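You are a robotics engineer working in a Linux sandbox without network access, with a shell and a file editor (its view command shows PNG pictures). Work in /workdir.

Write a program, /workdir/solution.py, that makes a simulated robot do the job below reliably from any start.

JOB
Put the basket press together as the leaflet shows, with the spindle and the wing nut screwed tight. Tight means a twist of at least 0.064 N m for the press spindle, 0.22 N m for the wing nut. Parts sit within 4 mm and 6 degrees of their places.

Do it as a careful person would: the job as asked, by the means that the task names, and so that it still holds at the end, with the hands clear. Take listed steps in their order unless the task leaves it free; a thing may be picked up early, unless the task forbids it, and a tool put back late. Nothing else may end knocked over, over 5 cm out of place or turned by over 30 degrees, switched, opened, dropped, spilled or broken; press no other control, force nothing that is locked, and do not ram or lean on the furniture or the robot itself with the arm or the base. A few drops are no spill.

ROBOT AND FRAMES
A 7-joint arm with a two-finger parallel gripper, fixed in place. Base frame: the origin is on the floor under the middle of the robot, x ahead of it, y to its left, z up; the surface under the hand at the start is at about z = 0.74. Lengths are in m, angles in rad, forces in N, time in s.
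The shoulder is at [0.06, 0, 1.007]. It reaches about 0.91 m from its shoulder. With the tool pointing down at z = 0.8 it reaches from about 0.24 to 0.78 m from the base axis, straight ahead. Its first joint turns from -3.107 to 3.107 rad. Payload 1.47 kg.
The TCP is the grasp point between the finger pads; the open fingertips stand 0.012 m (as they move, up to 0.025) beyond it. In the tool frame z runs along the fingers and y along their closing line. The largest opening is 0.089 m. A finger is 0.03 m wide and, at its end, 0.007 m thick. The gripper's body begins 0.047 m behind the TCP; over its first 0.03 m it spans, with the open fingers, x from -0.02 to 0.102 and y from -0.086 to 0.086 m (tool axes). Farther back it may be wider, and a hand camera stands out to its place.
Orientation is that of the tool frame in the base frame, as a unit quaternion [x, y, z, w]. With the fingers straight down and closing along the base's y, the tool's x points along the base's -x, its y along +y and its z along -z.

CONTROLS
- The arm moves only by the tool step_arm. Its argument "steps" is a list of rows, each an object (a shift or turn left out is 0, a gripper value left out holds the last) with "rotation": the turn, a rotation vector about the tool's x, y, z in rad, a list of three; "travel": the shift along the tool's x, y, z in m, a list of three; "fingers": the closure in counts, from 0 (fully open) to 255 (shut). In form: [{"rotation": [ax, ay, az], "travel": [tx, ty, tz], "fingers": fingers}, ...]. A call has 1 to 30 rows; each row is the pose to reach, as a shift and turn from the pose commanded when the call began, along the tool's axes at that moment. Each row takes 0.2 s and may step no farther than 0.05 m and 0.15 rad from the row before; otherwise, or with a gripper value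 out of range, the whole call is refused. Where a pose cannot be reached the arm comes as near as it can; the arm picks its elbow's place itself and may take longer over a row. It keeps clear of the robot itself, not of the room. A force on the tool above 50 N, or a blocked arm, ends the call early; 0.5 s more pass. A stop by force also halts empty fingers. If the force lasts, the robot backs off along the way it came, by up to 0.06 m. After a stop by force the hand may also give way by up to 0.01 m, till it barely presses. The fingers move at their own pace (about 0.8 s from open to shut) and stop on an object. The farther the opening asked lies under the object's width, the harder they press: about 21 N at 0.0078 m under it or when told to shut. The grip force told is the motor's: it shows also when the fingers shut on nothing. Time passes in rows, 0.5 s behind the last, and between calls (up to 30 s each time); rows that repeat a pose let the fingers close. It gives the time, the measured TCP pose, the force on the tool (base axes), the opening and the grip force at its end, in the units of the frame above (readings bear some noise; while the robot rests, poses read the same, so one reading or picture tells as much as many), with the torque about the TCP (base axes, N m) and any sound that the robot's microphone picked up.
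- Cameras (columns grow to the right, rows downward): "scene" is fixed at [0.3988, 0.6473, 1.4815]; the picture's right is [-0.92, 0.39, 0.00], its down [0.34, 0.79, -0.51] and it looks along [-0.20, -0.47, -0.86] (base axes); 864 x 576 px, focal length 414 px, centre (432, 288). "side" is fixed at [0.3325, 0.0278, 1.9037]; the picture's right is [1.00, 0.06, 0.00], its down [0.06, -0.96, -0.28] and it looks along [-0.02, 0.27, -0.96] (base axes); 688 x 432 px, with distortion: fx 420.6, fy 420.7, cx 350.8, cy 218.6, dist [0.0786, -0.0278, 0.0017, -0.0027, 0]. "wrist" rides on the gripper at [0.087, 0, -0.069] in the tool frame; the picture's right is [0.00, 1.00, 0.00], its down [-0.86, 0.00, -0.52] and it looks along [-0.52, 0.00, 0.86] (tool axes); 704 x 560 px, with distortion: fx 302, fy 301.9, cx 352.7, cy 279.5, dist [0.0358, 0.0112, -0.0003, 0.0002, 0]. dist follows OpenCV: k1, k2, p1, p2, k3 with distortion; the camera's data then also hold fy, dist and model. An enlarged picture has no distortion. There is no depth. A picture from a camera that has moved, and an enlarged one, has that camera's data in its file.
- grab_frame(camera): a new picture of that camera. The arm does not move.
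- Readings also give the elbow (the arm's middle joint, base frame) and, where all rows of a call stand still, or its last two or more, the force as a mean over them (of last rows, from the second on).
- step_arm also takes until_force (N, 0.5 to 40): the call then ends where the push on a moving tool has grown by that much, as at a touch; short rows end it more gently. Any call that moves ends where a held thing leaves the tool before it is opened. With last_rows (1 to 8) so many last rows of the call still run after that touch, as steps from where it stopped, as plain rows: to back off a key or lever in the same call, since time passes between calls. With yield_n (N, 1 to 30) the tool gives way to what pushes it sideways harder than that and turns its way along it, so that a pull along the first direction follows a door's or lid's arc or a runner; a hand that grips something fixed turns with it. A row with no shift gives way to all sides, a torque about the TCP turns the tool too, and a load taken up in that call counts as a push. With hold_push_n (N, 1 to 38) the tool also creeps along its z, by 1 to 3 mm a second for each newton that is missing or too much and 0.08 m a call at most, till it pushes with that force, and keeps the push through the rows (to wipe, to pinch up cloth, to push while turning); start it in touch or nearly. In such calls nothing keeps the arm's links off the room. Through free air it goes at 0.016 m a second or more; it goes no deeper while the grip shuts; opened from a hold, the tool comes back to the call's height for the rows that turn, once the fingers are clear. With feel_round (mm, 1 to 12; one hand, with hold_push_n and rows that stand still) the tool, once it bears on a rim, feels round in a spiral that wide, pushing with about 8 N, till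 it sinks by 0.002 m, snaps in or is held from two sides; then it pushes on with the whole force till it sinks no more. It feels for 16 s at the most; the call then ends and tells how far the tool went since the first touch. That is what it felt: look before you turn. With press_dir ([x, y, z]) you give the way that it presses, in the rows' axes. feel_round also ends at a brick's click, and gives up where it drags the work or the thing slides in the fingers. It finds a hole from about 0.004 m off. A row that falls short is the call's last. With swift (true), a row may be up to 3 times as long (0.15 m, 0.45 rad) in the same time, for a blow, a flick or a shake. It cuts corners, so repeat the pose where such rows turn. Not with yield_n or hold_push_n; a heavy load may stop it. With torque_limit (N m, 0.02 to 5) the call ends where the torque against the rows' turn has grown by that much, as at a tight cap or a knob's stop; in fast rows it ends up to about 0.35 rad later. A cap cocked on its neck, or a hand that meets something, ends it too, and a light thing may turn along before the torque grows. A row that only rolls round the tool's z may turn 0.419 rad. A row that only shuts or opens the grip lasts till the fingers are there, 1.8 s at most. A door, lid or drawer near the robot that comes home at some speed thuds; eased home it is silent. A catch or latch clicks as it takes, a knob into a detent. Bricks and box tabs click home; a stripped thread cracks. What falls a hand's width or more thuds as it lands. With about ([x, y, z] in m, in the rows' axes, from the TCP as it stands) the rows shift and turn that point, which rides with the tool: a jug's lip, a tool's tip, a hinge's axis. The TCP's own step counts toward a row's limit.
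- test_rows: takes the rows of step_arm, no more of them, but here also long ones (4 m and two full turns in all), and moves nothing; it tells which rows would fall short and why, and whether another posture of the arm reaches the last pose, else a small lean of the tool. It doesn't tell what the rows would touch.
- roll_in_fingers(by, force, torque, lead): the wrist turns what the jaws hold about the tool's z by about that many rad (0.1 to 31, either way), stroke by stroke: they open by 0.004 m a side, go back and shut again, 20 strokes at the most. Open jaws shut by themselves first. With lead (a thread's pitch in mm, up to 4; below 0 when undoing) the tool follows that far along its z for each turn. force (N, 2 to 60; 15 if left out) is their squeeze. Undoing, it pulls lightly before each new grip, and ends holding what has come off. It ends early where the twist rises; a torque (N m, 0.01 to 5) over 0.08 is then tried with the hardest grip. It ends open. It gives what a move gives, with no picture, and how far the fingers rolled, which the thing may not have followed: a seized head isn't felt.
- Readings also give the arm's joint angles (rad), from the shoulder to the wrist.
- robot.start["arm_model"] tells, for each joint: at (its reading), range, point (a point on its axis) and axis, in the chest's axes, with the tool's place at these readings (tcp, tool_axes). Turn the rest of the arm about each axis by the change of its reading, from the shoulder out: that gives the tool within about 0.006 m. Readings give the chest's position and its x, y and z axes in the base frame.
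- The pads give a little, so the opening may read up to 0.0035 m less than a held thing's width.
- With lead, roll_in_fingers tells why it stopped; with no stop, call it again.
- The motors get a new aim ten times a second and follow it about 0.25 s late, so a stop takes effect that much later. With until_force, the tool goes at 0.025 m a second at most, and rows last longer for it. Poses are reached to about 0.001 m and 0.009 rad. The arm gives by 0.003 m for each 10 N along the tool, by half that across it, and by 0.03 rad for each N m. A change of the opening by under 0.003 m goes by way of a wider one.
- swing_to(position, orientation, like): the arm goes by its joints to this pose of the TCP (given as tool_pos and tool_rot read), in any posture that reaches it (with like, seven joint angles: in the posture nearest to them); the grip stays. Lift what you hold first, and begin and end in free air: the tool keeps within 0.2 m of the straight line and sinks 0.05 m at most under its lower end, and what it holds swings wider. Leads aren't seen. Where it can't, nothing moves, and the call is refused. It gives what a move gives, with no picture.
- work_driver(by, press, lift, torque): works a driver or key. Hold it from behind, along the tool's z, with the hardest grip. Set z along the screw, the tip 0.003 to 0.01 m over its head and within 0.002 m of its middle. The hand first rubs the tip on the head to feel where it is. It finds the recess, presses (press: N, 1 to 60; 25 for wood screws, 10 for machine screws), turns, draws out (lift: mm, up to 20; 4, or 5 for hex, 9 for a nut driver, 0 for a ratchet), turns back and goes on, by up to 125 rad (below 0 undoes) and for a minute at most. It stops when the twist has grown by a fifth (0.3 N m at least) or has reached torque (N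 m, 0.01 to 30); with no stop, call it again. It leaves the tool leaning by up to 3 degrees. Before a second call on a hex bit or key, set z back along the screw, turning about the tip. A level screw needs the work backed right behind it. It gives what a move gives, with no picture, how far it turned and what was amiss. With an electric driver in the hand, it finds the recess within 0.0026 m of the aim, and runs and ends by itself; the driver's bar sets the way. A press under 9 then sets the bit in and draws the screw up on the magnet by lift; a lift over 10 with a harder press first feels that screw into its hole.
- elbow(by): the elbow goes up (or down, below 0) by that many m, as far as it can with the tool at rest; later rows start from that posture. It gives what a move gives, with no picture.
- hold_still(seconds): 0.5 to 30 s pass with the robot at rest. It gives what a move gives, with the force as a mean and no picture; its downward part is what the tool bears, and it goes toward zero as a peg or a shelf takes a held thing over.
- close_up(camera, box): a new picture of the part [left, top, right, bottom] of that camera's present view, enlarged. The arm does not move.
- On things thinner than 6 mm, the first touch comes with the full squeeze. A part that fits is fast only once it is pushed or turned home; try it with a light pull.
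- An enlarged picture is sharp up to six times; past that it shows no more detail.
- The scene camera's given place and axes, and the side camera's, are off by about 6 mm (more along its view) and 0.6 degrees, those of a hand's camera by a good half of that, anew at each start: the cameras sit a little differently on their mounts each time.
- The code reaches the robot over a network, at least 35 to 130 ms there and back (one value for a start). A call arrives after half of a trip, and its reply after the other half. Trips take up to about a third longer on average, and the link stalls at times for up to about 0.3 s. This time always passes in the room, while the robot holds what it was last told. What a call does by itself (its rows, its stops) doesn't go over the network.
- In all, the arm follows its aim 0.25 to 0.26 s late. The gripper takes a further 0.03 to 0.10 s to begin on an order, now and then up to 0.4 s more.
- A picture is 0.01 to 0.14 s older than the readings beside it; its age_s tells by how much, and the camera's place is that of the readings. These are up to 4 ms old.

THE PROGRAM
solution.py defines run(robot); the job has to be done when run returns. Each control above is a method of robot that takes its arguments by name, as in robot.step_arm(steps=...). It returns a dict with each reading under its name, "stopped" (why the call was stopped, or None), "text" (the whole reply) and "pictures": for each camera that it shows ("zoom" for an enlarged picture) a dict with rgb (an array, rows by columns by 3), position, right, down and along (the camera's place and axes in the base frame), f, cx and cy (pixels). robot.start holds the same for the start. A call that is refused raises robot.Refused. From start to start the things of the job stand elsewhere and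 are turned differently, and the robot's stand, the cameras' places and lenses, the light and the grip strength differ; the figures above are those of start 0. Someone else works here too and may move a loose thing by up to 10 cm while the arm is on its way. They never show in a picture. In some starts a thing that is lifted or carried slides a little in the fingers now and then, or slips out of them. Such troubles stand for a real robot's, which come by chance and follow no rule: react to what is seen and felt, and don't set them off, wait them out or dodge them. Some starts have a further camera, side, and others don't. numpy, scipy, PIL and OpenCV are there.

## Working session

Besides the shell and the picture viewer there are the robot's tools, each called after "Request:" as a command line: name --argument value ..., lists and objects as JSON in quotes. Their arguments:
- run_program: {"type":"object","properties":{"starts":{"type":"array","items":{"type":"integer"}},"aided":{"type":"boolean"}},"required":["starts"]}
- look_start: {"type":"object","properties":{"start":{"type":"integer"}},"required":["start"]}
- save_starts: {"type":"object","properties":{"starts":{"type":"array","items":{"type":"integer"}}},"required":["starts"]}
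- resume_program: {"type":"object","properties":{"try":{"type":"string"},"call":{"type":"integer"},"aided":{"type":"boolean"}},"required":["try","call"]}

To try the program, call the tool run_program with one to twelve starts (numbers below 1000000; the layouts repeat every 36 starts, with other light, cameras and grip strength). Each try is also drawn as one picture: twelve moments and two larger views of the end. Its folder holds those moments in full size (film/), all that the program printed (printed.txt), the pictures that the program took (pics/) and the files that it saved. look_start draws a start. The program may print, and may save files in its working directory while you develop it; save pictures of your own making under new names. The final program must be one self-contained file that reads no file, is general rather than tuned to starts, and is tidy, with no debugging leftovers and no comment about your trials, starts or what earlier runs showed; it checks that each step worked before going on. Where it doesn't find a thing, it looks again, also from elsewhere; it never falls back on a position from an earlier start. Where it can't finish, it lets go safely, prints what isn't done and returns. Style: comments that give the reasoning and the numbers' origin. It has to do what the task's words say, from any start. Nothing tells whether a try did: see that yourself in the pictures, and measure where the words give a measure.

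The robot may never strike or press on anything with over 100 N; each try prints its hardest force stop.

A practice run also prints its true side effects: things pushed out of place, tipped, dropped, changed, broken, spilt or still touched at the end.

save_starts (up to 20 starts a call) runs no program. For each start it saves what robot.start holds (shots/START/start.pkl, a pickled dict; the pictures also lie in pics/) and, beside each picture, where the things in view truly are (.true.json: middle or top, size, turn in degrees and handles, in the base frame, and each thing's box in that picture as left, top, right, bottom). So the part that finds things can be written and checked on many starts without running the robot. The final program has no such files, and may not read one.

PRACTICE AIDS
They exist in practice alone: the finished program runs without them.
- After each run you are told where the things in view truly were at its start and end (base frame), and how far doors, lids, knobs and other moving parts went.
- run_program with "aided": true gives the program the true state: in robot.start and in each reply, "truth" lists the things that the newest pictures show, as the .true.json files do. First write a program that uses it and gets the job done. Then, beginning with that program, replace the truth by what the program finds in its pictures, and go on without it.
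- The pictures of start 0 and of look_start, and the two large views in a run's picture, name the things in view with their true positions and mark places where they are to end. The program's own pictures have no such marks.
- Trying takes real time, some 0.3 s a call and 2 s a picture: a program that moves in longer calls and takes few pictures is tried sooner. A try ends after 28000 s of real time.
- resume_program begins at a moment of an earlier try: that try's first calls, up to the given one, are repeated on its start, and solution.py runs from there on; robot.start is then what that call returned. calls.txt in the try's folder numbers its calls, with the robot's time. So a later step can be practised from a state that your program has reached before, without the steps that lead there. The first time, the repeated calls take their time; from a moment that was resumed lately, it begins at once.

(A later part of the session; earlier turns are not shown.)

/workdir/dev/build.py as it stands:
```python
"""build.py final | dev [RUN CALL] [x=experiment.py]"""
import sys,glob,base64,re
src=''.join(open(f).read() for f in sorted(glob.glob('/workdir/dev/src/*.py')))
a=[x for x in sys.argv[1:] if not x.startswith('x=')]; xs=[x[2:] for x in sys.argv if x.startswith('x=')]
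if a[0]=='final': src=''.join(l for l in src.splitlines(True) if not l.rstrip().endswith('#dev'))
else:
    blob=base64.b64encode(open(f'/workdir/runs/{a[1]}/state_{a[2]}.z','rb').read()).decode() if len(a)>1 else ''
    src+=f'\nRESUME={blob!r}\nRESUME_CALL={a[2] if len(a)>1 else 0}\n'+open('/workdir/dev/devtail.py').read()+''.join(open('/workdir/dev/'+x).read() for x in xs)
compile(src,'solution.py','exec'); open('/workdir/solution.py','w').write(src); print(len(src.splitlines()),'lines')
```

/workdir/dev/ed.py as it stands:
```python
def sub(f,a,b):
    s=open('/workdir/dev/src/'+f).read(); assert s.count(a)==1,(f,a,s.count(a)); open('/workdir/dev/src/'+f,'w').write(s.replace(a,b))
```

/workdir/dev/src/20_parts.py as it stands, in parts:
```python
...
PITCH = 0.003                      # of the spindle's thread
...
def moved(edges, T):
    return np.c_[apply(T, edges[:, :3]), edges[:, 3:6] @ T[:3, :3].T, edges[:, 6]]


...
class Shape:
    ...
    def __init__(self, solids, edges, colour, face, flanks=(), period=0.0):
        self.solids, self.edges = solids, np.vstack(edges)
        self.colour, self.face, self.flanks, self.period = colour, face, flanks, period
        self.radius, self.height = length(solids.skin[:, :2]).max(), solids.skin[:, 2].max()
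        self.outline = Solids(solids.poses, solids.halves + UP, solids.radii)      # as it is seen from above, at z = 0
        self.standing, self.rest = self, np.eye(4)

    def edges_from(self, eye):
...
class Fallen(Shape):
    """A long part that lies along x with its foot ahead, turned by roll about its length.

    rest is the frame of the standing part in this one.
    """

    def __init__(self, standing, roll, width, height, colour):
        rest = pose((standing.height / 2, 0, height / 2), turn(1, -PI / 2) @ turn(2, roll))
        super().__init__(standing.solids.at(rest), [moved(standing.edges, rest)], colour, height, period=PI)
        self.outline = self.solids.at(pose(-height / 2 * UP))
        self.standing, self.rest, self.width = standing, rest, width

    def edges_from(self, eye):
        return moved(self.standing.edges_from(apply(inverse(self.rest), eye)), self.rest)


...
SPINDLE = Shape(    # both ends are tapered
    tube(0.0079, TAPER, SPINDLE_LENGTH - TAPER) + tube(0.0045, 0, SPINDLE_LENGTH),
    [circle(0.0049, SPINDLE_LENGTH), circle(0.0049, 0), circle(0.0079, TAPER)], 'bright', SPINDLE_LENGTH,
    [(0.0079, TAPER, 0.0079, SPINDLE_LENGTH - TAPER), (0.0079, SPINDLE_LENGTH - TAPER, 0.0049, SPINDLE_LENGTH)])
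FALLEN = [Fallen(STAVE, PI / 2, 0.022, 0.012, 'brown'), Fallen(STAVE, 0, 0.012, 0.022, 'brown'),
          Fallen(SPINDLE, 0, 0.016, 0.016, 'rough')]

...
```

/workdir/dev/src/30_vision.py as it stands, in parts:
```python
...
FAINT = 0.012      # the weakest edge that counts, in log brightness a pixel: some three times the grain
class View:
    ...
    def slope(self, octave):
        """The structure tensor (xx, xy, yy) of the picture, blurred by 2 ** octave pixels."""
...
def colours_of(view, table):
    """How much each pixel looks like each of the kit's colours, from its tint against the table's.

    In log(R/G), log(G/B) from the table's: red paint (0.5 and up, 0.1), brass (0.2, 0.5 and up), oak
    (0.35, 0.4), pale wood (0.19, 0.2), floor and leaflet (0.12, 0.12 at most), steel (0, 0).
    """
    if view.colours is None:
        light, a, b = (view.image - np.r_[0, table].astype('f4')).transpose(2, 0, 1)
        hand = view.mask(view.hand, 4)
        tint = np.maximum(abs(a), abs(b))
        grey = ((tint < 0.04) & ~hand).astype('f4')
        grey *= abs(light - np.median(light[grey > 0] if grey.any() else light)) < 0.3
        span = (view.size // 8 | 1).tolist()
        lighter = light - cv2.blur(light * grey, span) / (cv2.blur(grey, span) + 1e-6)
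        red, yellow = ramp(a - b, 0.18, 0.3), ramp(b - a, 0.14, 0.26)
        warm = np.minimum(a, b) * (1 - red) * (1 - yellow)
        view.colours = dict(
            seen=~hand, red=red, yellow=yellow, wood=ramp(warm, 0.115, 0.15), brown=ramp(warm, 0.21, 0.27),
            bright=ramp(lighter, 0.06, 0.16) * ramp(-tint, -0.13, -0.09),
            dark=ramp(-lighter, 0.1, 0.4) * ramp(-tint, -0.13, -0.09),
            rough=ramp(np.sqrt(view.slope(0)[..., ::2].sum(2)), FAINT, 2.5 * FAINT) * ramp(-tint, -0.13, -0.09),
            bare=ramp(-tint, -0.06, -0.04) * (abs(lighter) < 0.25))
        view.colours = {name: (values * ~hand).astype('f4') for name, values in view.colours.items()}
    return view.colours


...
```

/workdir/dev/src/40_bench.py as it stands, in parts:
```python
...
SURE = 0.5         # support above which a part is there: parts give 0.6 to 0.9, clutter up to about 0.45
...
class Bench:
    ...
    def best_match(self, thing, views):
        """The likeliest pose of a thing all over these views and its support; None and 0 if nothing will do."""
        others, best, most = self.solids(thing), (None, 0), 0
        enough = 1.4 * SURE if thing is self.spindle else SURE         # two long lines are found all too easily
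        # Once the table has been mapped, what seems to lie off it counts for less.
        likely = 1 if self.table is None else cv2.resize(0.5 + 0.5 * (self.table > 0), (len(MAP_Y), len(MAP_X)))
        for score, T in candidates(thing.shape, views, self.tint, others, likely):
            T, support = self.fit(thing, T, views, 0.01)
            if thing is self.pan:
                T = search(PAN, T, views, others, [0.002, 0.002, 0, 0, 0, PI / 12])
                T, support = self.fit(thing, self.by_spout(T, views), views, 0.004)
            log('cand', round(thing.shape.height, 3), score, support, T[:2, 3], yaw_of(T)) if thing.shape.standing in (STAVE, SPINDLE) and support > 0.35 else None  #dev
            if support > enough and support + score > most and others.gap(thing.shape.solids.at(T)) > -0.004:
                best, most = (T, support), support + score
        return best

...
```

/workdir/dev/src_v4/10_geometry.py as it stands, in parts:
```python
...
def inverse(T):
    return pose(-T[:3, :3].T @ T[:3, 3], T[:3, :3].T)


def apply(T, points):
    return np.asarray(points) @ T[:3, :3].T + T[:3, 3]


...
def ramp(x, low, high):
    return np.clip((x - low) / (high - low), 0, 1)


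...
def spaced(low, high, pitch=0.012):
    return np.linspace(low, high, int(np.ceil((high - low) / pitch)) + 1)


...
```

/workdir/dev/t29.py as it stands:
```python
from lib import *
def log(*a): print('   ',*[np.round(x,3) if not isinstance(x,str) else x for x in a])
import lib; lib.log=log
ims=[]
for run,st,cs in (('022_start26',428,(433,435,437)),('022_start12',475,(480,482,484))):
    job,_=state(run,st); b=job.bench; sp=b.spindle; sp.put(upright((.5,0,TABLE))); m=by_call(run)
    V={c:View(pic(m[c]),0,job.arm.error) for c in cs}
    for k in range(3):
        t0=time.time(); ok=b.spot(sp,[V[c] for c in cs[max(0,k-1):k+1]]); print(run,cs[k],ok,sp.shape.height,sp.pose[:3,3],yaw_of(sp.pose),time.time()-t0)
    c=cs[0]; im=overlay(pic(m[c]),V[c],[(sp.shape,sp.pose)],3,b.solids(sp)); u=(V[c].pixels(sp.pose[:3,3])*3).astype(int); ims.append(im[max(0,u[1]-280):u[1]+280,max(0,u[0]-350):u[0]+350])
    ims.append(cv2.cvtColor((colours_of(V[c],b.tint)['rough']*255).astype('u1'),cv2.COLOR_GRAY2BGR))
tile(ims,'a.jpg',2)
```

View /workdir/dev/a.jpg

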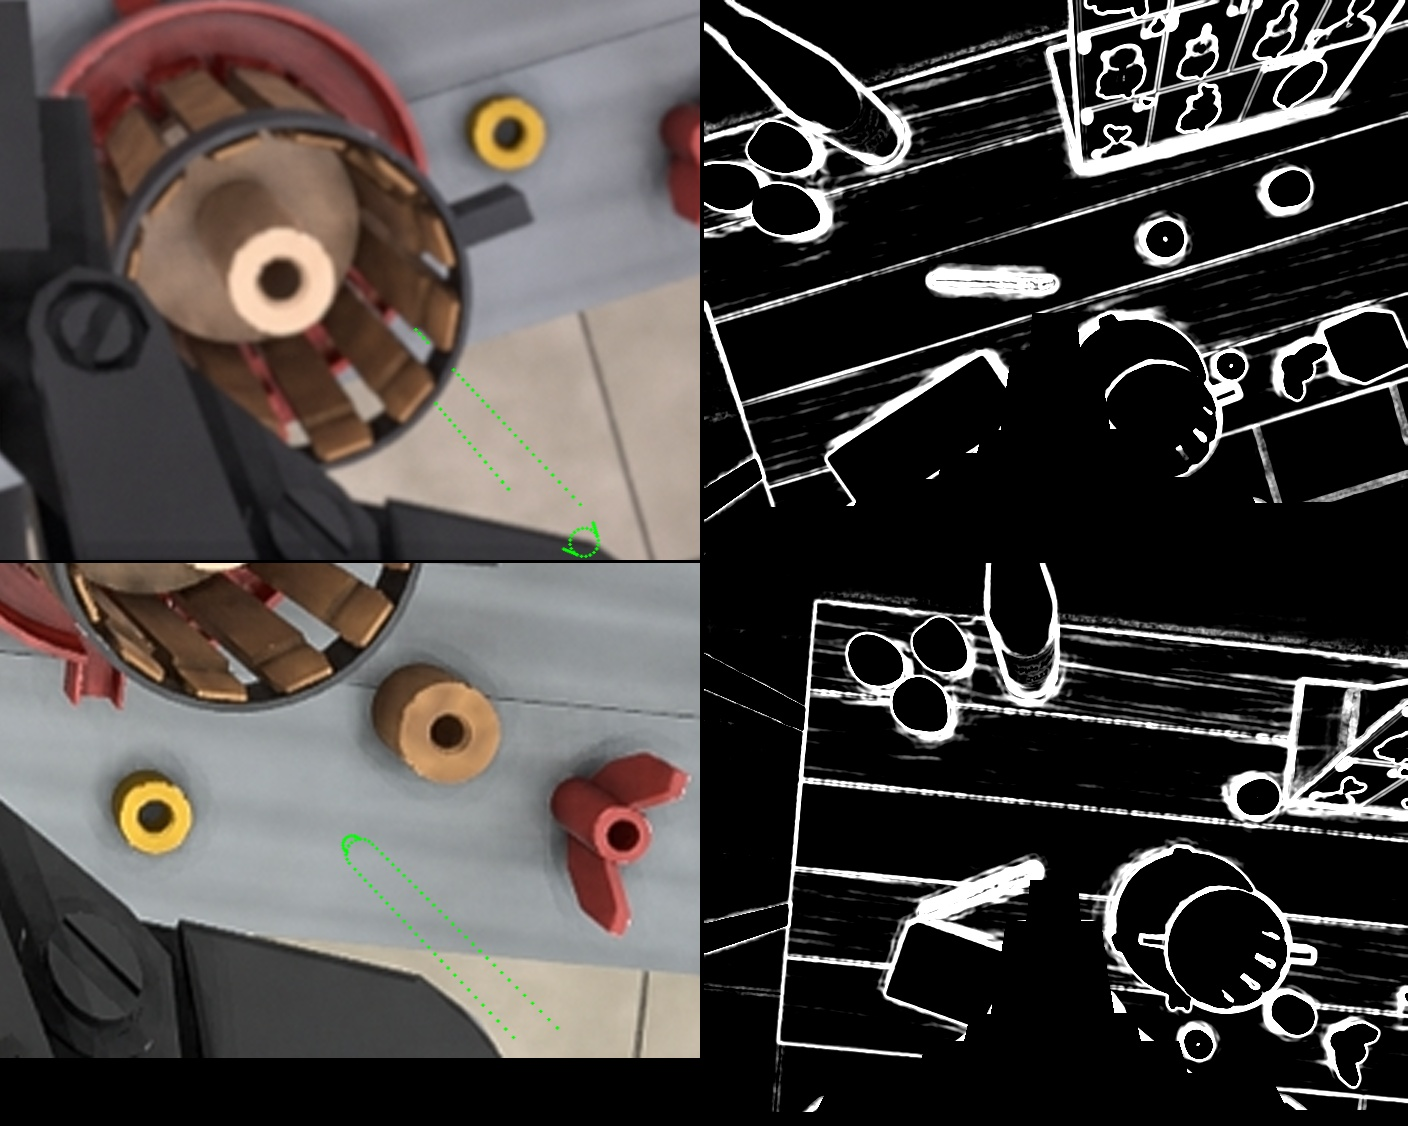

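```bash
cd /workdir/dev; python3 - <<'E'
from ed import sub
sub('30_vision.py',"""            rough=ramp(np.sqrt(view.slope(0)[..., ::2].sum(2)), FAINT, 2.5 * FAINT) * ramp(-tint, -0.13, -0.09),
""","""            rough=ramp(crossed, 0.6 * FAINT, 1.2 * FAINT) * ramp(-tint, -0.13, -0.09),
""")
sub('30_vision.py',"""        view.colours = dict(
""","""        # A thread's shading runs both along and across it; a seam's or an edge's only across.
        xx, xy, yy = cv2.GaussianBlur(view.slope(0), (0, 0), 1.5).transpose(2, 0, 1)
        crossed = np.sqrt(np.maximum(xx + yy - np.hypot(xx - yy, 2 * xy), 0) / 2)
        view.colours = dict(
""")
sub('20_parts.py',"def __init__(self, standing, roll, width, height, colour):","def __init__(self, standing, roll, width, height, colour, marks=()):")
sub('20_parts.py',"self.standing, self.rest, self.width = standing, rest, width","self.standing, self.rest, self.width, self.marks = standing, rest, width, marks")
sub('20_parts.py',"return moved(self.standing.edges_from(apply(inverse(self.rest), eye)), self.rest)","return np.vstack([moved(self.standing.edges_from(apply(inverse(self.rest), eye)), self.rest), *self.marks])")
sub('20_parts.py',"rest is the frame of the standing part in this one.","rest is the frame of the standing part in this one; marks are further edges that show when it lies.")
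sub('20_parts.py',"0.016, 0.016, 'rough')]","0.016, 0.016, 'rough', [(x, 0, 0.016, 0, 1, 0, 0) for x in spaced(-0.09, 0.09, PITCH)])]")
E
python3 t29.py
```

```text
022_start26 433 False 0.196 [0.5  0.   0.74] 0.0 0.7986752986907959
022_start26 435 False 0.196 [0.5  0.   0.74] 0.0 0.893876314163208
022_start26 437 False 0.196 [0.5  0.   0.74] 0.0 0.7344579696655273
022_start12 480 False 0.196 [0.5  0.   0.74] 0.0 0.7887763977050781
022_start12 482 False 0.196 [0.5  0.   0.74] 0.0 0.9498574733734131
    cand 0.016 0.488 0.373 [0.313 0.494] 2.82
022_start12 484 False 0.196 [0.5  0.   0.74] 0.0 0.9205000400543213
```

View /workdir/dev/a.jpg

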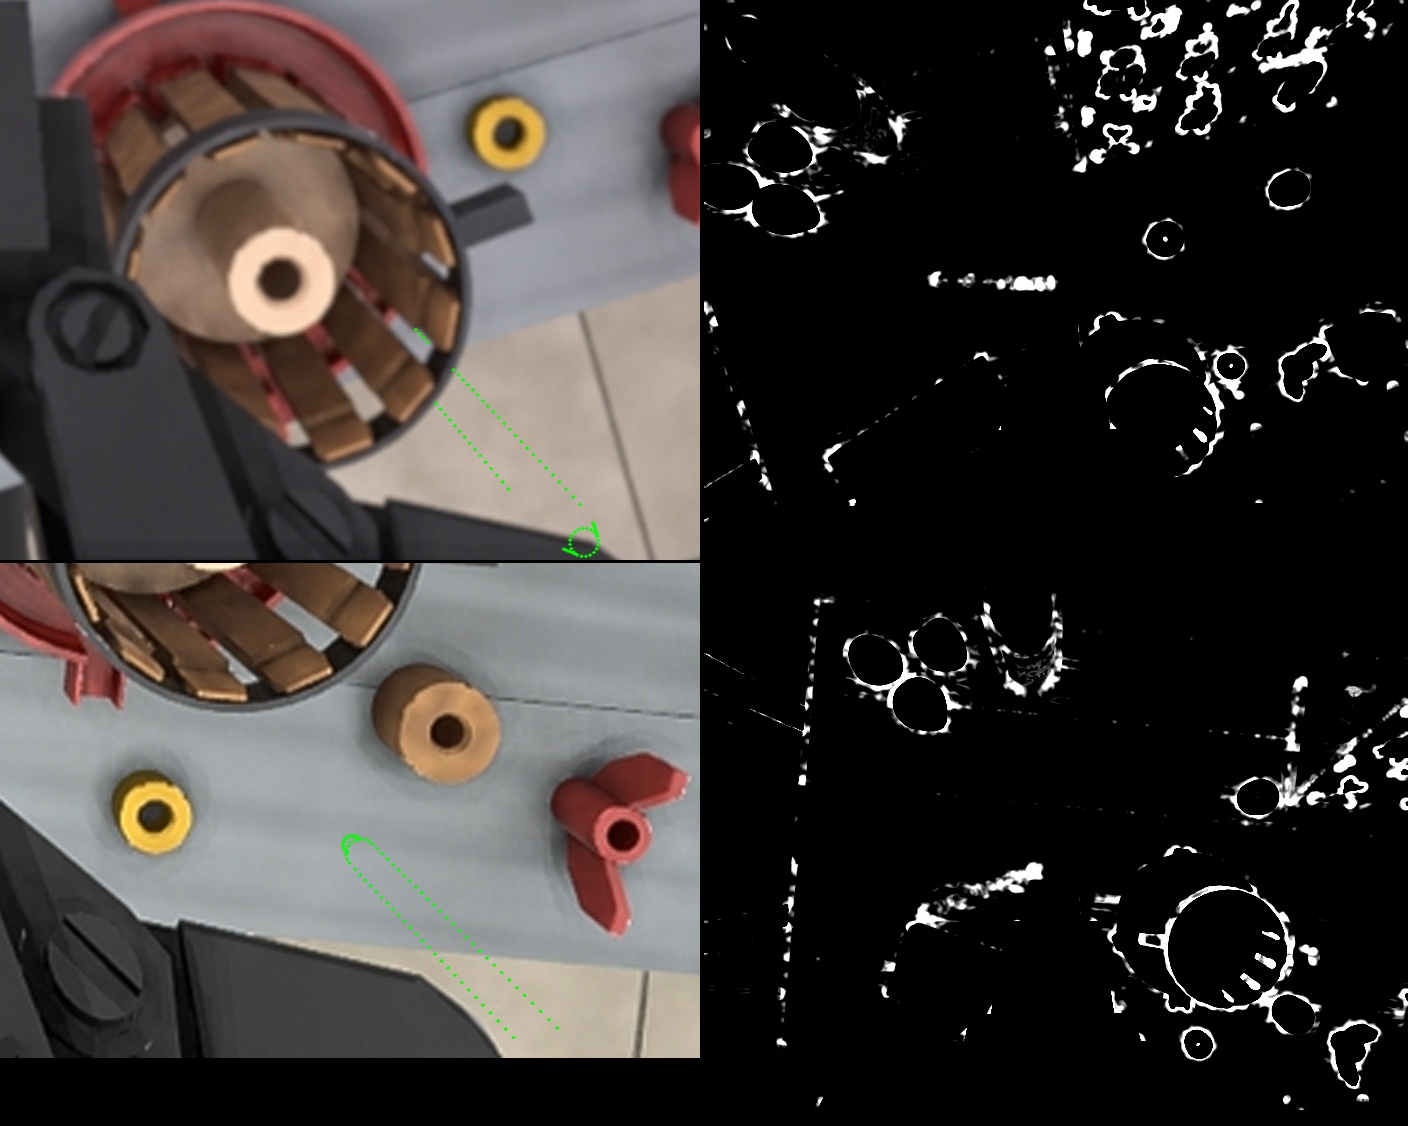

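```bash
cd /workdir/dev; python3 - <<'E'
from ed import sub
sub('20_parts.py',"def __init__(self, standing, roll, width, height, colour, marks=()):","def __init__(self, standing, roll, width, height, colour):")
sub('20_parts.py',"self.standing, self.rest, self.width, self.marks = standing, rest, width, marks","self.standing, self.rest, self.width = standing, rest, width")
sub('20_parts.py',"return np.vstack([moved(self.standing.edges_from(apply(inverse(self.rest), eye)), self.rest), *self.marks])","return moved(self.standing.edges_from(apply(inverse(self.rest), eye)), self.rest)")
sub('20_parts.py',"rest is the frame of the standing part in this one; marks are further edges that show when it lies.","rest is the frame of the standing part in this one.")
sub('20_parts.py',"0.016, 0.016, 'rough', [(x, 0, 0.016, 0, 1, 0, 0) for x in spaced(-0.09, 0.09, PITCH)])]","0.016, 0.016, 'rough')]")
sub('30_vision.py',"ramp(crossed, 0.6 * FAINT, 1.2 * FAINT)","ramp(crossed, 0.4 * FAINT, 0.9 * FAINT)")
sub('40_bench.py',"if thing is self.spindle else SURE ","if thing.shape is SPINDLE else SURE")
sub('40_bench.py',"and support > 0.35 else None  #dev","and support > 0.3 else None  #dev")
E
python3 t29.py
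```

```text
    cand 0.196 0.649 0.308 [0.946 0.142] 0.0
    cand 0.016 0.696 0.542 [0.549 0.368] 2.043
    cand 0.016 0.422 0.372 [0.621 0.694] 1.512
022_start26 433 True 0.015900000000000043 [0.549 0.368 0.74 ] 2.042642889215287 0.874579906463623
    cand 0.016 0.615 0.52 [0.554 0.375] 2.024
    cand 0.016 0.35 0.303 [0.638 0.708] 1.523
022_start26 435 True 0.015900000000000043 [0.554 0.375 0.74 ] 2.024278838482503 1.0387110710144043
    cand 0.016 0.508 0.522 [0.554 0.375] 2.019
    cand 0.016 0.328 0.332 [0.527 0.429] 1.997
022_start26 437 True 0.015900000000000043 [0.554 0.375 0.74 ] 2.0190173336713193 1.1095280647277832
    cand 0.196 0.616 0.332 [0.738 0.31 ] 0.0
    cand 0.016 0.641 0.643 [0.32  0.493] 2.831
022_start12 480 True 0.015900000000000043 [0.32  0.493 0.74 ] 2.830869478993123 0.8290064334869385
    cand 0.196 0.616 0.349 [0.735 0.312] 0.0
    cand 0.016 0.702 0.575 [0.315 0.494] 2.837
    cand 0.016 0.416 0.403 [0.256 0.512] 2.837
022_start12 482 True 0.015900000000000043 [0.315 0.494 0.74 ] 2.8373024439896506 1.0391621589660645
    cand 0.016 0.579 0.592 [0.317 0.494] 2.841
    cand 0.016 0.406 0.349 [0.898 0.402] 0.78
    cand 0.016 0.387 0.4 [0.249 0.515] 2.824
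022_start12 484 True 0.015900000000000043 [0.317 0.494 0.74 ] 2.8410005590130587 0.9412105083465576
```

View /workdir/dev/a.jpg

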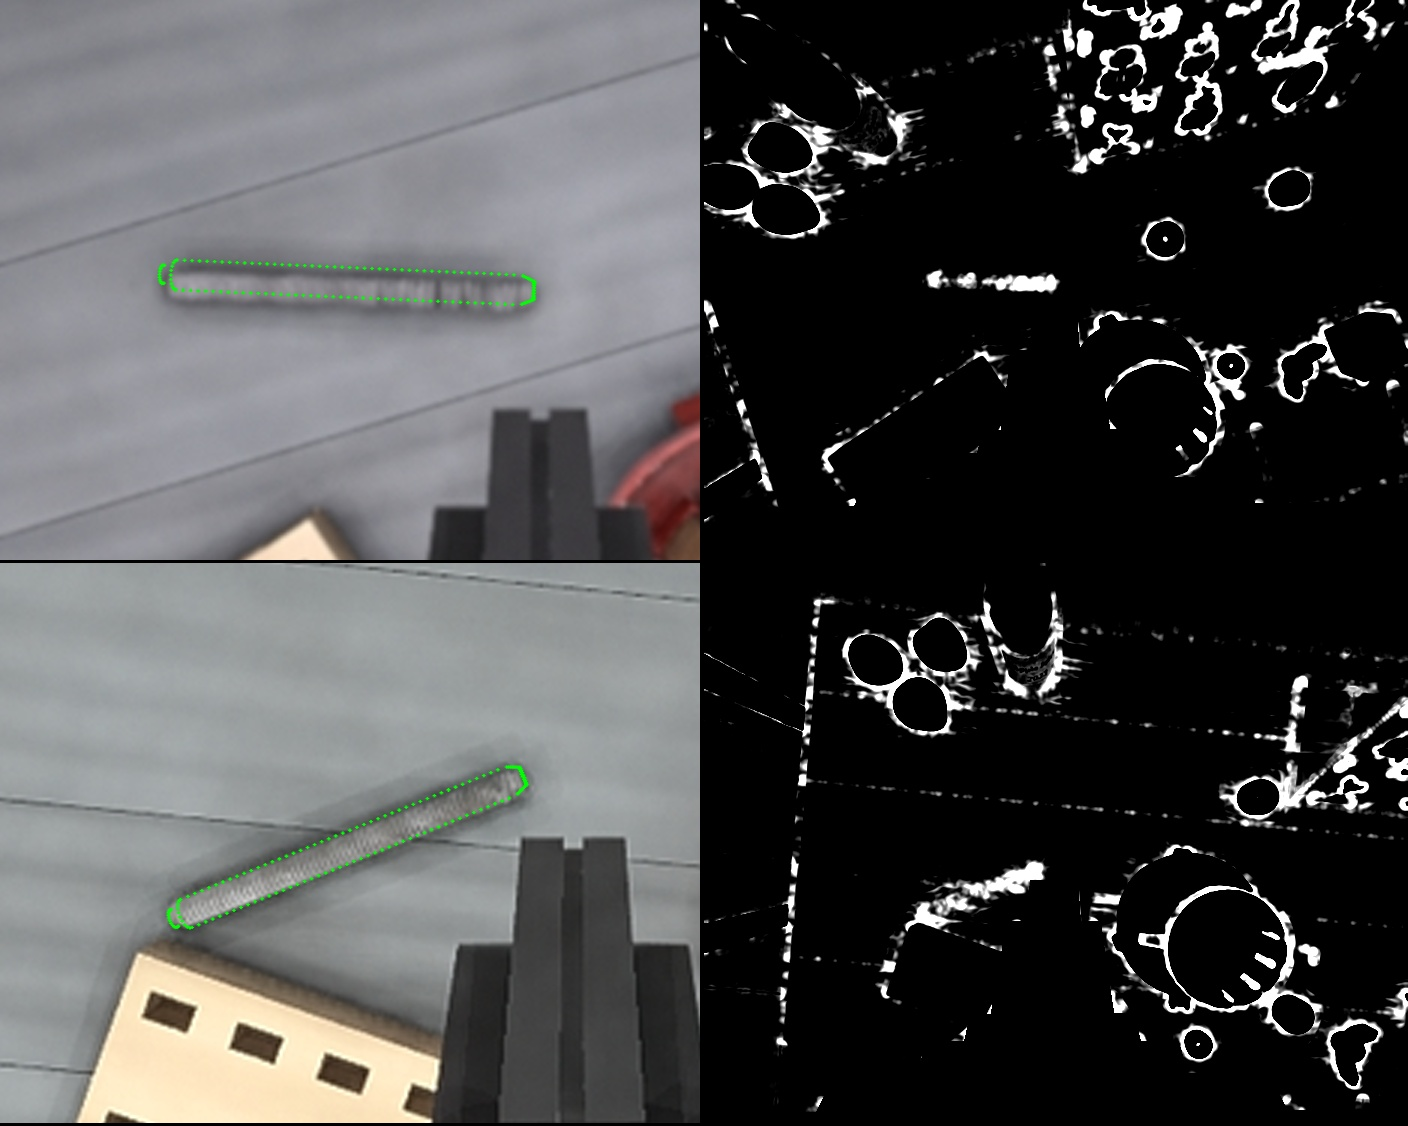

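```bash
cd /workdir/dev; python3 build.py dev x=x3.py
```

```text
1964 lines
```

Request:
run_program --starts '[23,5,12,26]'

```text
start 23: the program ran to its end; ended at 1286 s after 752 calls; force stops 0; side effects: none; picture: runs/023_start23/film.png
truly, at the start (base frame, m): press pan middle [0.491, 0.046, 0.773], turned -73.0 degrees; oak stave middle [0.461, 0.454, 0.801], turned -94.0 degrees; oak stave middle [0.458, 0.409, 0.801], turned -94.0 degrees; oak stave middle [0.455, 0.363, 0.801], turned -94.0 degrees; oak stave middle [0.452, 0.317, 0.801], turned -94.0 degrees; oak stave middle [0.449, 0.271, 0.801], turned -94.0 degrees; oak stave middle [0.446, 0.225, 0.801], turned -94.0 degrees; oak stave middle [0.525, 0.45, 0.801], turned -94.0 degrees; oak stave middle [0.522, 0.404, 0.801], turned -94.0 degrees; oak stave middle [0.519, 0.359, 0.801], turned -94.0 degrees; oak stave middle [0.516, 0.313, 0.801], turned -94.0 degrees; oak stave middle [0.513, 0.267, 0.801], turned -94.0 degrees; oak stave middle [0.51, 0.221, 0.801], turned -94.0 degrees; press hoop middle [0.763, 0.297, 0.747], turned 76.0 degrees; drain disc middle [0.656, -0.352, 0.752], turned 163.0 degrees; press follower middle [0.667, -0.198, 0.777], turned -100.0 degrees
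truly, at the end (base frame, m): press pan middle [0.491, 0.046, 0.773], turned -73.0 degrees; oak stave middle [0.485, -0.012, 0.84], turned 166.0 degrees; oak stave middle [0.481, 0.107, 0.84], turned -163.0 degrees; oak stave middle [0.516, -0.012, 0.84], turned -164.0 degrees; oak stave middle [0.544, 0.005, 0.84], turned -133.0 degrees; oak stave middle [0.559, 0.033, 0.84], turned -103.0 degrees; oak stave middle [0.559, 0.065, 0.84], turned 107.0 degrees; oak stave middle [0.457, 0.003, 0.84], turned 137.0 degrees; oak stave middle [0.454, 0.09, 0.84], turned -133.0 degrees; oak stave middle [0.439, 0.062, 0.84], turned -103.0 degrees; oak stave middle [0.44, 0.03, 0.84], turned 107.0 degrees; oak stave middle [0.513, 0.108, 0.84], turned 166.0 degrees; oak stave middle [0.542, 0.093, 0.84], turned 137.0 degrees; press hoop middle [0.5, 0.049, 0.886], turned -73.0 degrees; drain disc middle [0.499, 0.048, 0.797], turned -151.0 degrees; press follower middle [0.5, 0.048, 0.846], turned -3.0 degrees
stave 7: dropped on purpose
stave 8: dropped on purpose
the follower: stopped in row 3: the force on the tool changed by as much as was asked
the follower: the follower has moved
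the spindle: dropped on purpose
the spindle: the spindle has moved
the spindle: the spindle has moved
The press is put together.

start 5: the program ran to its end; ended at 1297 s after 720 calls; force stops 0; side effects: none; picture: runs/023_start5/film.png
truly, at the start (base frame, m): press pan middle [0.521, 0.263, 0.773], turned -37.0 degrees; oak stave middle [0.108, 0.421, 0.801], turned -51.0 degrees; oak stave middle [0.137, 0.385, 0.801], turned -51.0 degrees; oak stave middle [0.166, 0.349, 0.801], turned -51.0 degrees; oak stave middle [0.195, 0.313, 0.801], turned -51.0 degrees; oak stave middle [0.223, 0.277, 0.801], turned -51.0 degrees; oak stave middle [0.252, 0.241, 0.801], turned -51.0 degrees; oak stave middle [0.158, 0.461, 0.801], turned -51.0 degrees; oak stave middle [0.187, 0.425, 0.801], turned -51.0 degrees; oak stave middle [0.216, 0.389, 0.801], turned -51.0 degrees; oak stave middle [0.245, 0.353, 0.801], turned -51.0 degrees; oak stave middle [0.273, 0.317, 0.801], turned -51.0 degrees; oak stave middle [0.302, 0.281, 0.801], turned -51.0 degrees; press hoop middle [0.375, 0.473, 0.747], turned -107.0 degrees; drain disc middle [0.873, -0.05, 0.752], turned -163.0 degrees; press follower middle [0.788, 0.069, 0.777], turned -131.0 degrees
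truly, at the end (base frame, m): press pan middle [0.521, 0.263, 0.773], turned -37.0 degrees; oak stave middle [0.477, 0.307, 0.84], turned -127.0 degrees; oak stave middle [0.576, 0.232, 0.84], turned -127.0 degrees; oak stave middle [0.587, 0.262, 0.84], turned -97.0 degrees; oak stave middle [0.564, 0.319, 0.84], turned 143.0 degrees; oak stave middle [0.489, 0.22, 0.84], turned -37.0 degrees; oak stave middle [0.583, 0.294, 0.84], turned -67.0 degrees; oak stave middle [0.465, 0.277, 0.84], turned -97.0 degrees; oak stave middle [0.519, 0.208, 0.84], turned 173.0 degrees; oak stave middle [0.55, 0.213, 0.84], turned -157.0 degrees; oak stave middle [0.502, 0.327, 0.84], turned -157.0 degrees; oak stave middle [0.469, 0.245, 0.84], turned -67.0 degrees; oak stave middle [0.534, 0.331, 0.84], turned 173.0 degrees; press hoop middle [0.527, 0.269, 0.886], turned 143.0 degrees; drain disc middle [0.527, 0.27, 0.797], turned -125.0 degrees; press follower middle [0.527, 0.269, 0.846], turned -109.0 degrees
stave 2: dropped on purpose
stave 5: dropped on purpose
the spindle: dropped on purpose
The press is put together.

start 12: the program ran to its end; ended at 977 s after 627 calls; force stops 0; side effects: none; picture: runs/023_start12/film.png
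truly, at the start (base frame, m): press pan middle [0.523, 0.264, 0.773], turned -45.0 degrees; oak stave middle [0.146, 0.454, 0.801], turned -60.0 degrees; oak stave middle [0.17, 0.415, 0.801], turned -60.0 degrees; oak stave middle [0.193, 0.375, 0.801], turned -60.0 degrees; oak stave middle [0.216, 0.335, 0.801], turned -60.0 degrees; oak stave middle [0.239, 0.296, 0.801], turned -60.0 degrees; oak stave middle [0.263, 0.256, 0.801], turned -60.0 degrees; oak stave middle [0.202, 0.487, 0.801], turned -60.0 degrees; oak stave middle [0.225, 0.447, 0.801], turned -60.0 degrees; oak stave middle [0.248, 0.407, 0.801], turned -60.0 degrees; oak stave middle [0.271, 0.368, 0.801], turned -60.0 degrees; oak stave middle [0.295, 0.328, 0.801], turned -60.0 degrees; oak stave middle [0.318, 0.288, 0.801], turned -60.0 degrees; press hoop middle [0.37, 0.548, 0.747], turned -32.0 degrees; drain disc middle [0.811, 0.032, 0.752], turned 29.0 degrees; press follower middle [0.685, 0.134, 0.777], turned 145.0 degrees
truly, at the end (base frame, m): press pan middle [0.523, 0.264, 0.773], turned -45.0 degrees; oak stave middle [0.485, 0.313, 0.84], turned -135.0 degrees; oak stave middle [0.513, 0.329, 0.84], turned -165.0 degrees; oak stave middle [0.589, 0.254, 0.84], turned -105.0 degrees; oak stave middle [0.485, 0.225, 0.84], turned -45.0 degrees; oak stave middle [0.589, 0.286, 0.84], turned -75.0 degrees; oak stave middle [0.469, 0.253, 0.84], turned -75.0 degrees; oak stave middle [0.469, 0.285, 0.84], turned -105.0 degrees; oak stave middle [0.513, 0.21, 0.84], turned 165.0 degrees; oak stave middle [0.545, 0.209, 0.84], turned -165.0 degrees; oak stave middle [0.573, 0.226, 0.84], turned -135.0 degrees; oak stave middle [0.545, 0.329, 0.84], turned 165.0 degrees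; oak stave middle [0.572, 0.314, 0.84], turned 135.0 degrees; press hoop middle [0.528, 0.27, 0.887], turned 135.0 degrees; drain disc middle [0.528, 0.269, 0.797], turned 59.0 degrees; press follower middle [0.53, 0.269, 0.846], turned 147.0 degrees
stave 1: dropped on purpose
stave 2: dropped on purpose
the spindle: dropped on purpose
the spindle: the fingers missed the spindle
the spindle: the fingers missed the spindle
the spindle: the fingers missed the spindle
the spindle: the fingers missed the spindle
the spindle: the fingers missed the spindle
the spindle: the fingers missed the spindle
the spindle: the fingers missed the spindle
the spindle: the fingers missed the spindle
the spindle: the fingers missed the spindle
the spindle: the fingers missed the spindle
the spindle: the fingers missed the spindle
the spindle: the fingers missed the spindle
Stopped: too many mishaps with the spindle. Not done: the spindle, tightening the spindle, the lower block, the upper block, the washer, the wing nut, tightening the wing nut, the last look.

start 26: the program ran to its end; ended at 754 s after 485 calls; force stops 0; side effects: none; picture: runs/023_start26/film.png
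truly, at the start (base frame, m): press pan middle [0.511, 0.101, 0.773], turned -41.0 degrees; oak stave middle [0.172, 0.378, 0.801], turned -28.0 degrees; oak stave middle [0.212, 0.357, 0.801], turned -28.0 degrees; oak stave middle [0.253, 0.335, 0.801], turned -28.0 degrees; oak stave middle [0.293, 0.313, 0.801], turned -28.0 degrees; oak stave middle [0.334, 0.292, 0.801], turned -28.0 degrees; oak stave middle [0.374, 0.27, 0.801], turned -28.0 degrees; oak stave middle [0.202, 0.435, 0.801], turned -28.0 degrees; oak stave middle [0.242, 0.413, 0.801], turned -28.0 degrees; oak stave middle [0.283, 0.391, 0.801], turned -28.0 degrees; oak stave middle [0.323, 0.37, 0.801], turned -28.0 degrees; oak stave middle [0.364, 0.348, 0.801], turned -28.0 degrees; oak stave middle [0.405, 0.326, 0.801], turned -28.0 degrees; press hoop middle [0.549, 0.494, 0.747], turned -127.0 degrees; drain disc middle [0.821, -0.072, 0.752], turned 31.0 degrees; press follower middle [0.646, 0.297, 0.777], turned -131.0 degrees
truly, at the end (base frame, m): press pan middle [0.511, 0.101, 0.773], turned -41.0 degrees; oak stave middle [0.563, 0.066, 0.84], turned -131.0 degrees; oak stave middle [0.577, 0.095, 0.84], turned -101.0 degrees; oak stave middle [0.574, 0.127, 0.84], turned -71.0 degrees; oak stave middle [0.557, 0.154, 0.84], turned -41.0 degrees; oak stave middle [0.528, 0.168, 0.84], turned -12.0 degrees; oak stave middle [0.536, 0.048, 0.84], turned 19.0 degrees; oak stave middle [0.47, 0.148, 0.84], turned -131.0 degrees; oak stave middle [0.455, 0.119, 0.84], turned 79.0 degrees; oak stave middle [0.496, 0.166, 0.84], turned 19.0 degrees; oak stave middle [0.504, 0.046, 0.84], turned -11.0 degrees; oak stave middle [0.458, 0.087, 0.84], turned -71.0 degrees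; oak stave middle [0.475, 0.061, 0.84], turned -41.0 degrees; press hoop middle [0.516, 0.107, 0.886], turned 139.0 degrees; drain disc middle [0.516, 0.108, 0.797], turned 50.0 degrees; press follower middle [0.517, 0.108, 0.846], turned -173.0 degrees
stave 8: dropped on purpose
stave 10: dropped on purpose
the spindle: dropped on purpose
the spindle: the spindle doesn't sit in the fingers as it was taken
the spindle: the spindle doesn't sit in the fingers as it was taken
the spindle: the spindle doesn't sit in the fingers as it was taken
the spindle: the spindle doesn't sit in the fingers as it was taken
the spindle: the spindle doesn't sit in the fingers as it was taken
the spindle: the spindle doesn't sit in the fingers as it was taken
the spindle: the spindle doesn't sit in the fingers as it was taken
the spindle: the spindle doesn't sit in the fingers as it was taken
the spindle: the spindle doesn't sit in the fingers as it was taken
the spindle: the spindle doesn't sit in the fingers as it was taken
the spindle: the spindle doesn't sit in the fingers as it was taken
the spindle: the spindle doesn't sit in the fingers as it was taken
the spindle: the spindle doesn't sit in the fingers as it was taken
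Stopped: too many mishaps with the spindle. Not done: the spindle, tightening the spindle, the lower block, the upper block, the washer, the wing nut, tightening the wing nut, the last look.
```

```bash
cd /workdir && ls runs | tail -20 && wc -l dev/src/*.py && cat runs/023_start12/log.txt | tail -80
```

```text
021_start39
021_start44
021_start45
021_start51
021_start57
021_start58
021_start61
021_start62
021_start66
021_start69
021_start71
021_start95
022_start12
022_start23
022_start26
022_start5
023_start12
023_start23
023_start26
023_start5
  187 dev/src/10_geometry.py
  254 dev/src/20_parts.py
  262 dev/src/30_vision.py
  212 dev/src/40_bench.py
  150 dev/src/50_arm.py
  214 dev/src/60_plan.py
  333 dev/src/70_job.py
  275 dev/src/80_press.py
 1887 total
[479 807] cand 0.20 0.65 0.34 [0.911 0.453] 0.00
[479 807] cand 0.02 0.59 0.52 [ 0.885 -0.134] 2.95
[479 807] cand 0.02 0.35 0.56 [ 0.829 -0.139] 3.08
[479 807] cand 0.02 0.33 0.33 [0.366 0.076] 2.35
[481 810] cand 0.20 0.65 0.34 [0.911 0.453] 0.00
[481 810] cand 0.02 0.49 0.43 [ 0.899 -0.136] 2.94
[481 810] cand 0.02 0.37 0.46 [0.394 0.048] 2.36
[483 815] cand 0.02 0.49 0.33 [ 0.906 -0.15 ] 2.84
[485 820] cand 0.02 0.30 0.32 [0.9   0.404] 0.76
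[485 820] == step the spindle q [-0.5 -0.5 -0.3  2.2 -0.2  0.9  0.2]
[485 820] take spindle [ 0.764 -0.112  0.744] pick [ 0.71  -0.157  0.911 -0.049 -0.    -0.14  -0.   ] place [ 0.538  0.52   0.947  0.007  0.    -0.14   0.   ] pan
[488 826] track stand 0.40 [-0.365 -0.218] -0.00
[493 834] gripped 2.90 [-0.179 -0.289  0.628] [0.4, -0.9, 0.1] 0.10
[494 835] MISHAP the spindle the fingers missed the spindle 33.80 [ 0.761 -0.112  0.911] [0.2, -0.4, 0.6]
[494 835] == mishap q [-0.1  0.8 -0.1  1.   0.1  1.2  0. ]
[497 836] == step the spindle q [-0.1  0.8 -0.1  1.   0.1  1.2  0. ]
[497 836] take spindle [ 0.763 -0.112  0.744] pick [ 0.71  -0.157  0.911 -0.049  0.    -0.14   0.   ] place [ 0.538  0.52   0.947  0.007  0.    -0.14   0.   ] pan
[500 838] track stand 0.41 [ 0.316 -0.12 ] 0.00
[505 846] gripped 3.70 [0.601 0.542 0.342] [0.0, 0.9, 0.0] 0.10
[506 848] MISHAP the spindle the fingers missed the spindle 33.50 [ 0.762 -0.111  0.911] [0.1, 0.5, -0.9]
[506 848] == mishap q [-0.1  0.8 -0.1  1.   0.1  1.1  0. ]
[509 849] == step the spindle q [-0.1  0.8 -0.1  1.   0.1  1.2  0. ]
[509 849] take spindle [ 0.764 -0.112  0.744] pick [ 0.71  -0.158  0.911 -0.048 -0.    -0.14  -0.   ] place [ 0.538  0.52   0.947  0.007  0.    -0.14   0.   ] pan
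[512 851] track stand 0.39 [-0.085  0.148] -0.00
[517 859] gripped 3.50 [-0.336 -1.426 -1.037] [-0.3, 0.3, -0.2] 0.10
[518 860] MISHAP the spindle the fingers missed the spindle 33.50 [ 0.761 -0.113  0.91 ] [-0.5, -0.8, -0.5]
[518 860] == mishap q [-0.1  0.8 -0.1  1.   0.1  1.1  0. ]
[521 862] == step the spindle q [-0.1  0.8 -0.1  1.   0.1  1.2  0. ]
[521 862] take spindle [ 0.763 -0.112  0.744] pick [ 0.71  -0.157  0.911 -0.049 -0.    -0.14  -0.   ] place [ 0.538  0.52   0.947  0.007  0.    -0.14   0.   ] pan
[524 864] track stand 0.41 [ 0.308 -0.076] 0.00
[529 872] gripped 2.90 [0.203 0.869 0.27 ] [0.8, 0.2, 0.4] 0.00
[530 873] MISHAP the spindle the fingers missed the spindle 34.30 [ 0.762 -0.111  0.911] [-0.1, -0.6, 0.3]
[530 873] == mishap q [-0.1  0.8 -0.1  1.   0.1  1.1  0. ]
[533 875] == step the spindle q [-0.1  0.8 -0.1  1.   0.1  1.2  0. ]
[533 875] take spindle [ 0.764 -0.112  0.744] pick [ 0.711 -0.157  0.911 -0.047  0.    -0.14   0.   ] place [ 0.538  0.52   0.947  0.007  0.    -0.14   0.   ] pan
[536 877] track stand 0.40 [-0.145  0.181] -0.00
[540 884] gripped 4.20 [-0.347  0.554 -0.255] [0.1, 0.3, 0.4] 0.00
[541 885] MISHAP the spindle the fingers missed the spindle 34.00 [ 0.761 -0.111  0.911] [0.0, -0.9, 0.2]
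[541 885] == mishap q [-0.1  0.8 -0.1  1.   0.1  1.2  0. ]
[544 887] == step the spindle q [-0.1  0.8 -0.1  0.9  0.1  1.2  0. ]
[544 887] take spindle [ 0.764 -0.112  0.744] pick [ 0.71  -0.157  0.911 -0.049  0.    -0.14   0.   ] place [ 0.538  0.52   0.947  0.007  0.    -0.14   0.   ] pan
[547 889] track stand 0.39 [ 0.025 -0.264] -0.00
[552 897] gripped 4.40 [ 0.814 -0.023 -0.82 ] [-0.5, 0.9, -0.5] 0.10
[553 898] MISHAP the spindle the fingers missed the spindle 34.60 [ 0.763 -0.111  0.91 ] [0.3, -0.4, -0.1]
[553 898] == mishap q [-0.1  0.8 -0.1  1.   0.1  1.1  0. ]
[556 900] == step the spindle q [-0.1  0.8 -0.1  1.   0.1  1.2  0. ]
[556 900] take spindle [ 0.764 -0.112  0.744] pick [ 0.711 -0.158  0.911 -0.049 -0.    -0.14  -0.   ] place [ 0.538  0.52   0.947  0.007  0.    -0.14   0.   ] pan
[559 902] track stand 0.39 [0.08  0.076] 0.00
[564 910] gripped 4.40 [0.565 0.273 0.427] [-0.1, 0.4, -0.5] 0.10
[565 911] MISHAP the spindle the fingers missed the spindle 33.70 [ 0.762 -0.111  0.911] [0.2, 0.3, 0.2]
[565 911] == mishap q [-0.1  0.8 -0.1  1.   0.1  1.2  0. ]
[568 912] == step the spindle q [-0.1  0.8 -0.1  1.   0.1  1.2  0. ]
[568 912] take spindle [ 0.764 -0.112  0.744] pick [ 0.711 -0.157  0.911 -0.049 -0.    -0.14  -0.   ] place [ 0.538  0.52   0.947  0.007  0.    -0.14   0.   ] pan
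[571 914] track stand 0.39 [-0.05   0.036] -0.00
[576 922] gripped 3.30 [ 0.482 -0.512  0.579] [-0.1, -0.3, 0.2] 0.10
[577 923] MISHAP the spindle the fingers missed the spindle 34.10 [ 0.762 -0.112  0.911] [0.7, 0.1, 0.3]
[577 923] == mishap q [-0.1  0.8 -0.1  1.   0.1  1.2  0. ]
[580 925] == step the spindle q [-0.1  0.8 -0.1  0.9  0.1  1.2  0. ]
[580 925] take spindle [ 0.764 -0.112  0.744] pick [ 0.711 -0.157  0.911 -0.052  0.    -0.14   0.   ] place [ 0.538  0.52   0.947  0.007  0.    -0.14   0.   ] pan
[583 927] track stand 0.38 [ 0.081 -0.259] 0.00
[588 935] gripped 4.00 [-0.521 -0.214  0.293] [-0.7, 0.2, 0.2] 0.10
[589 936] MISHAP the spindle the fingers missed the spindle 34.10 [ 0.761 -0.112  0.911] [1.0, 0.2, -0.3]
[589 936] == mishap q [-0.1  0.8 -0.1  1.   0.1  1.1  0. ]
[592 938] == step the spindle q [-0.1  0.8 -0.1  1.   0.1  1.2  0. ]
[592 938] take spindle [ 0.764 -0.112  0.744] pick [ 0.711 -0.158  0.911 -0.05  -0.    -0.14  -0.   ] place [ 0.538  0.52   0.947  0.007  0.    -0.14   0.   ] pan
[595 940] track stand 0.39 [-0.06   0.318] 0.00
[600 948] gripped 4.50 [ 0.558  0.148 -0.328] [-0.2, -0.3, -0.7] 0.00
[601 949] MISHAP the spindle the fingers missed the spindle 33.30 [ 0.762 -0.111  0.911] [0.0, 0.4, -0.1]
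[601 949] == mishap q [-0.1  0.8 -0.1  1.   0.1  1.2  0. ]
[604 950] == step the spindle q [-0.1  0.8 -0.1  1.   0.1  1.2  0. ]
[604 950] take spindle [ 0.764 -0.112  0.744] pick [ 0.711 -0.157  0.911 -0.048  0.    -0.14   0.   ] place [ 0.538  0.52   0.947  0.007  0.    -0.14   0.   ] pan
[607 952] track stand 0.40 [ 0.128 -0.016] -0.00
[612 960] gripped 2.70 [-0.135  0.009  0.074] [-0.6, 0.0, 0.1] 0.10
[613 961] MISHAP the spindle the fingers missed the spindle 33.70 [ 0.762 -0.111  0.911] [-0.5, 0.9, 0.5]
[613 961] == mishap q [-0.1  0.8 -0.1  1.   0.1  1.1  0. ]
[616 963] == step the spindle q [-0.1  0.8 -0.1  1.   0.1  1.2  0. ]
[616 963] take spindle [ 0.764 -0.112  0.744] pick [ 0.711 -0.157  0.911 -0.049 -0.    -0.14  -0.   ] place [ 0.538  0.52   0.947  0.007  0.    -0.14   0.   ] pan
[619 965] track stand 0.40 [-0.059 -0.02 ] -0.00
[624 973] gripped 3.60 [ 0.581 -0.139 -0.912] [-0.2, -0.4, -0.3] 0.00
[625 974] MISHAP the spindle the fingers missed the spindle 33.50 [ 0.762 -0.111  0.91 ] [0.0, -0.6, 0.2]
```

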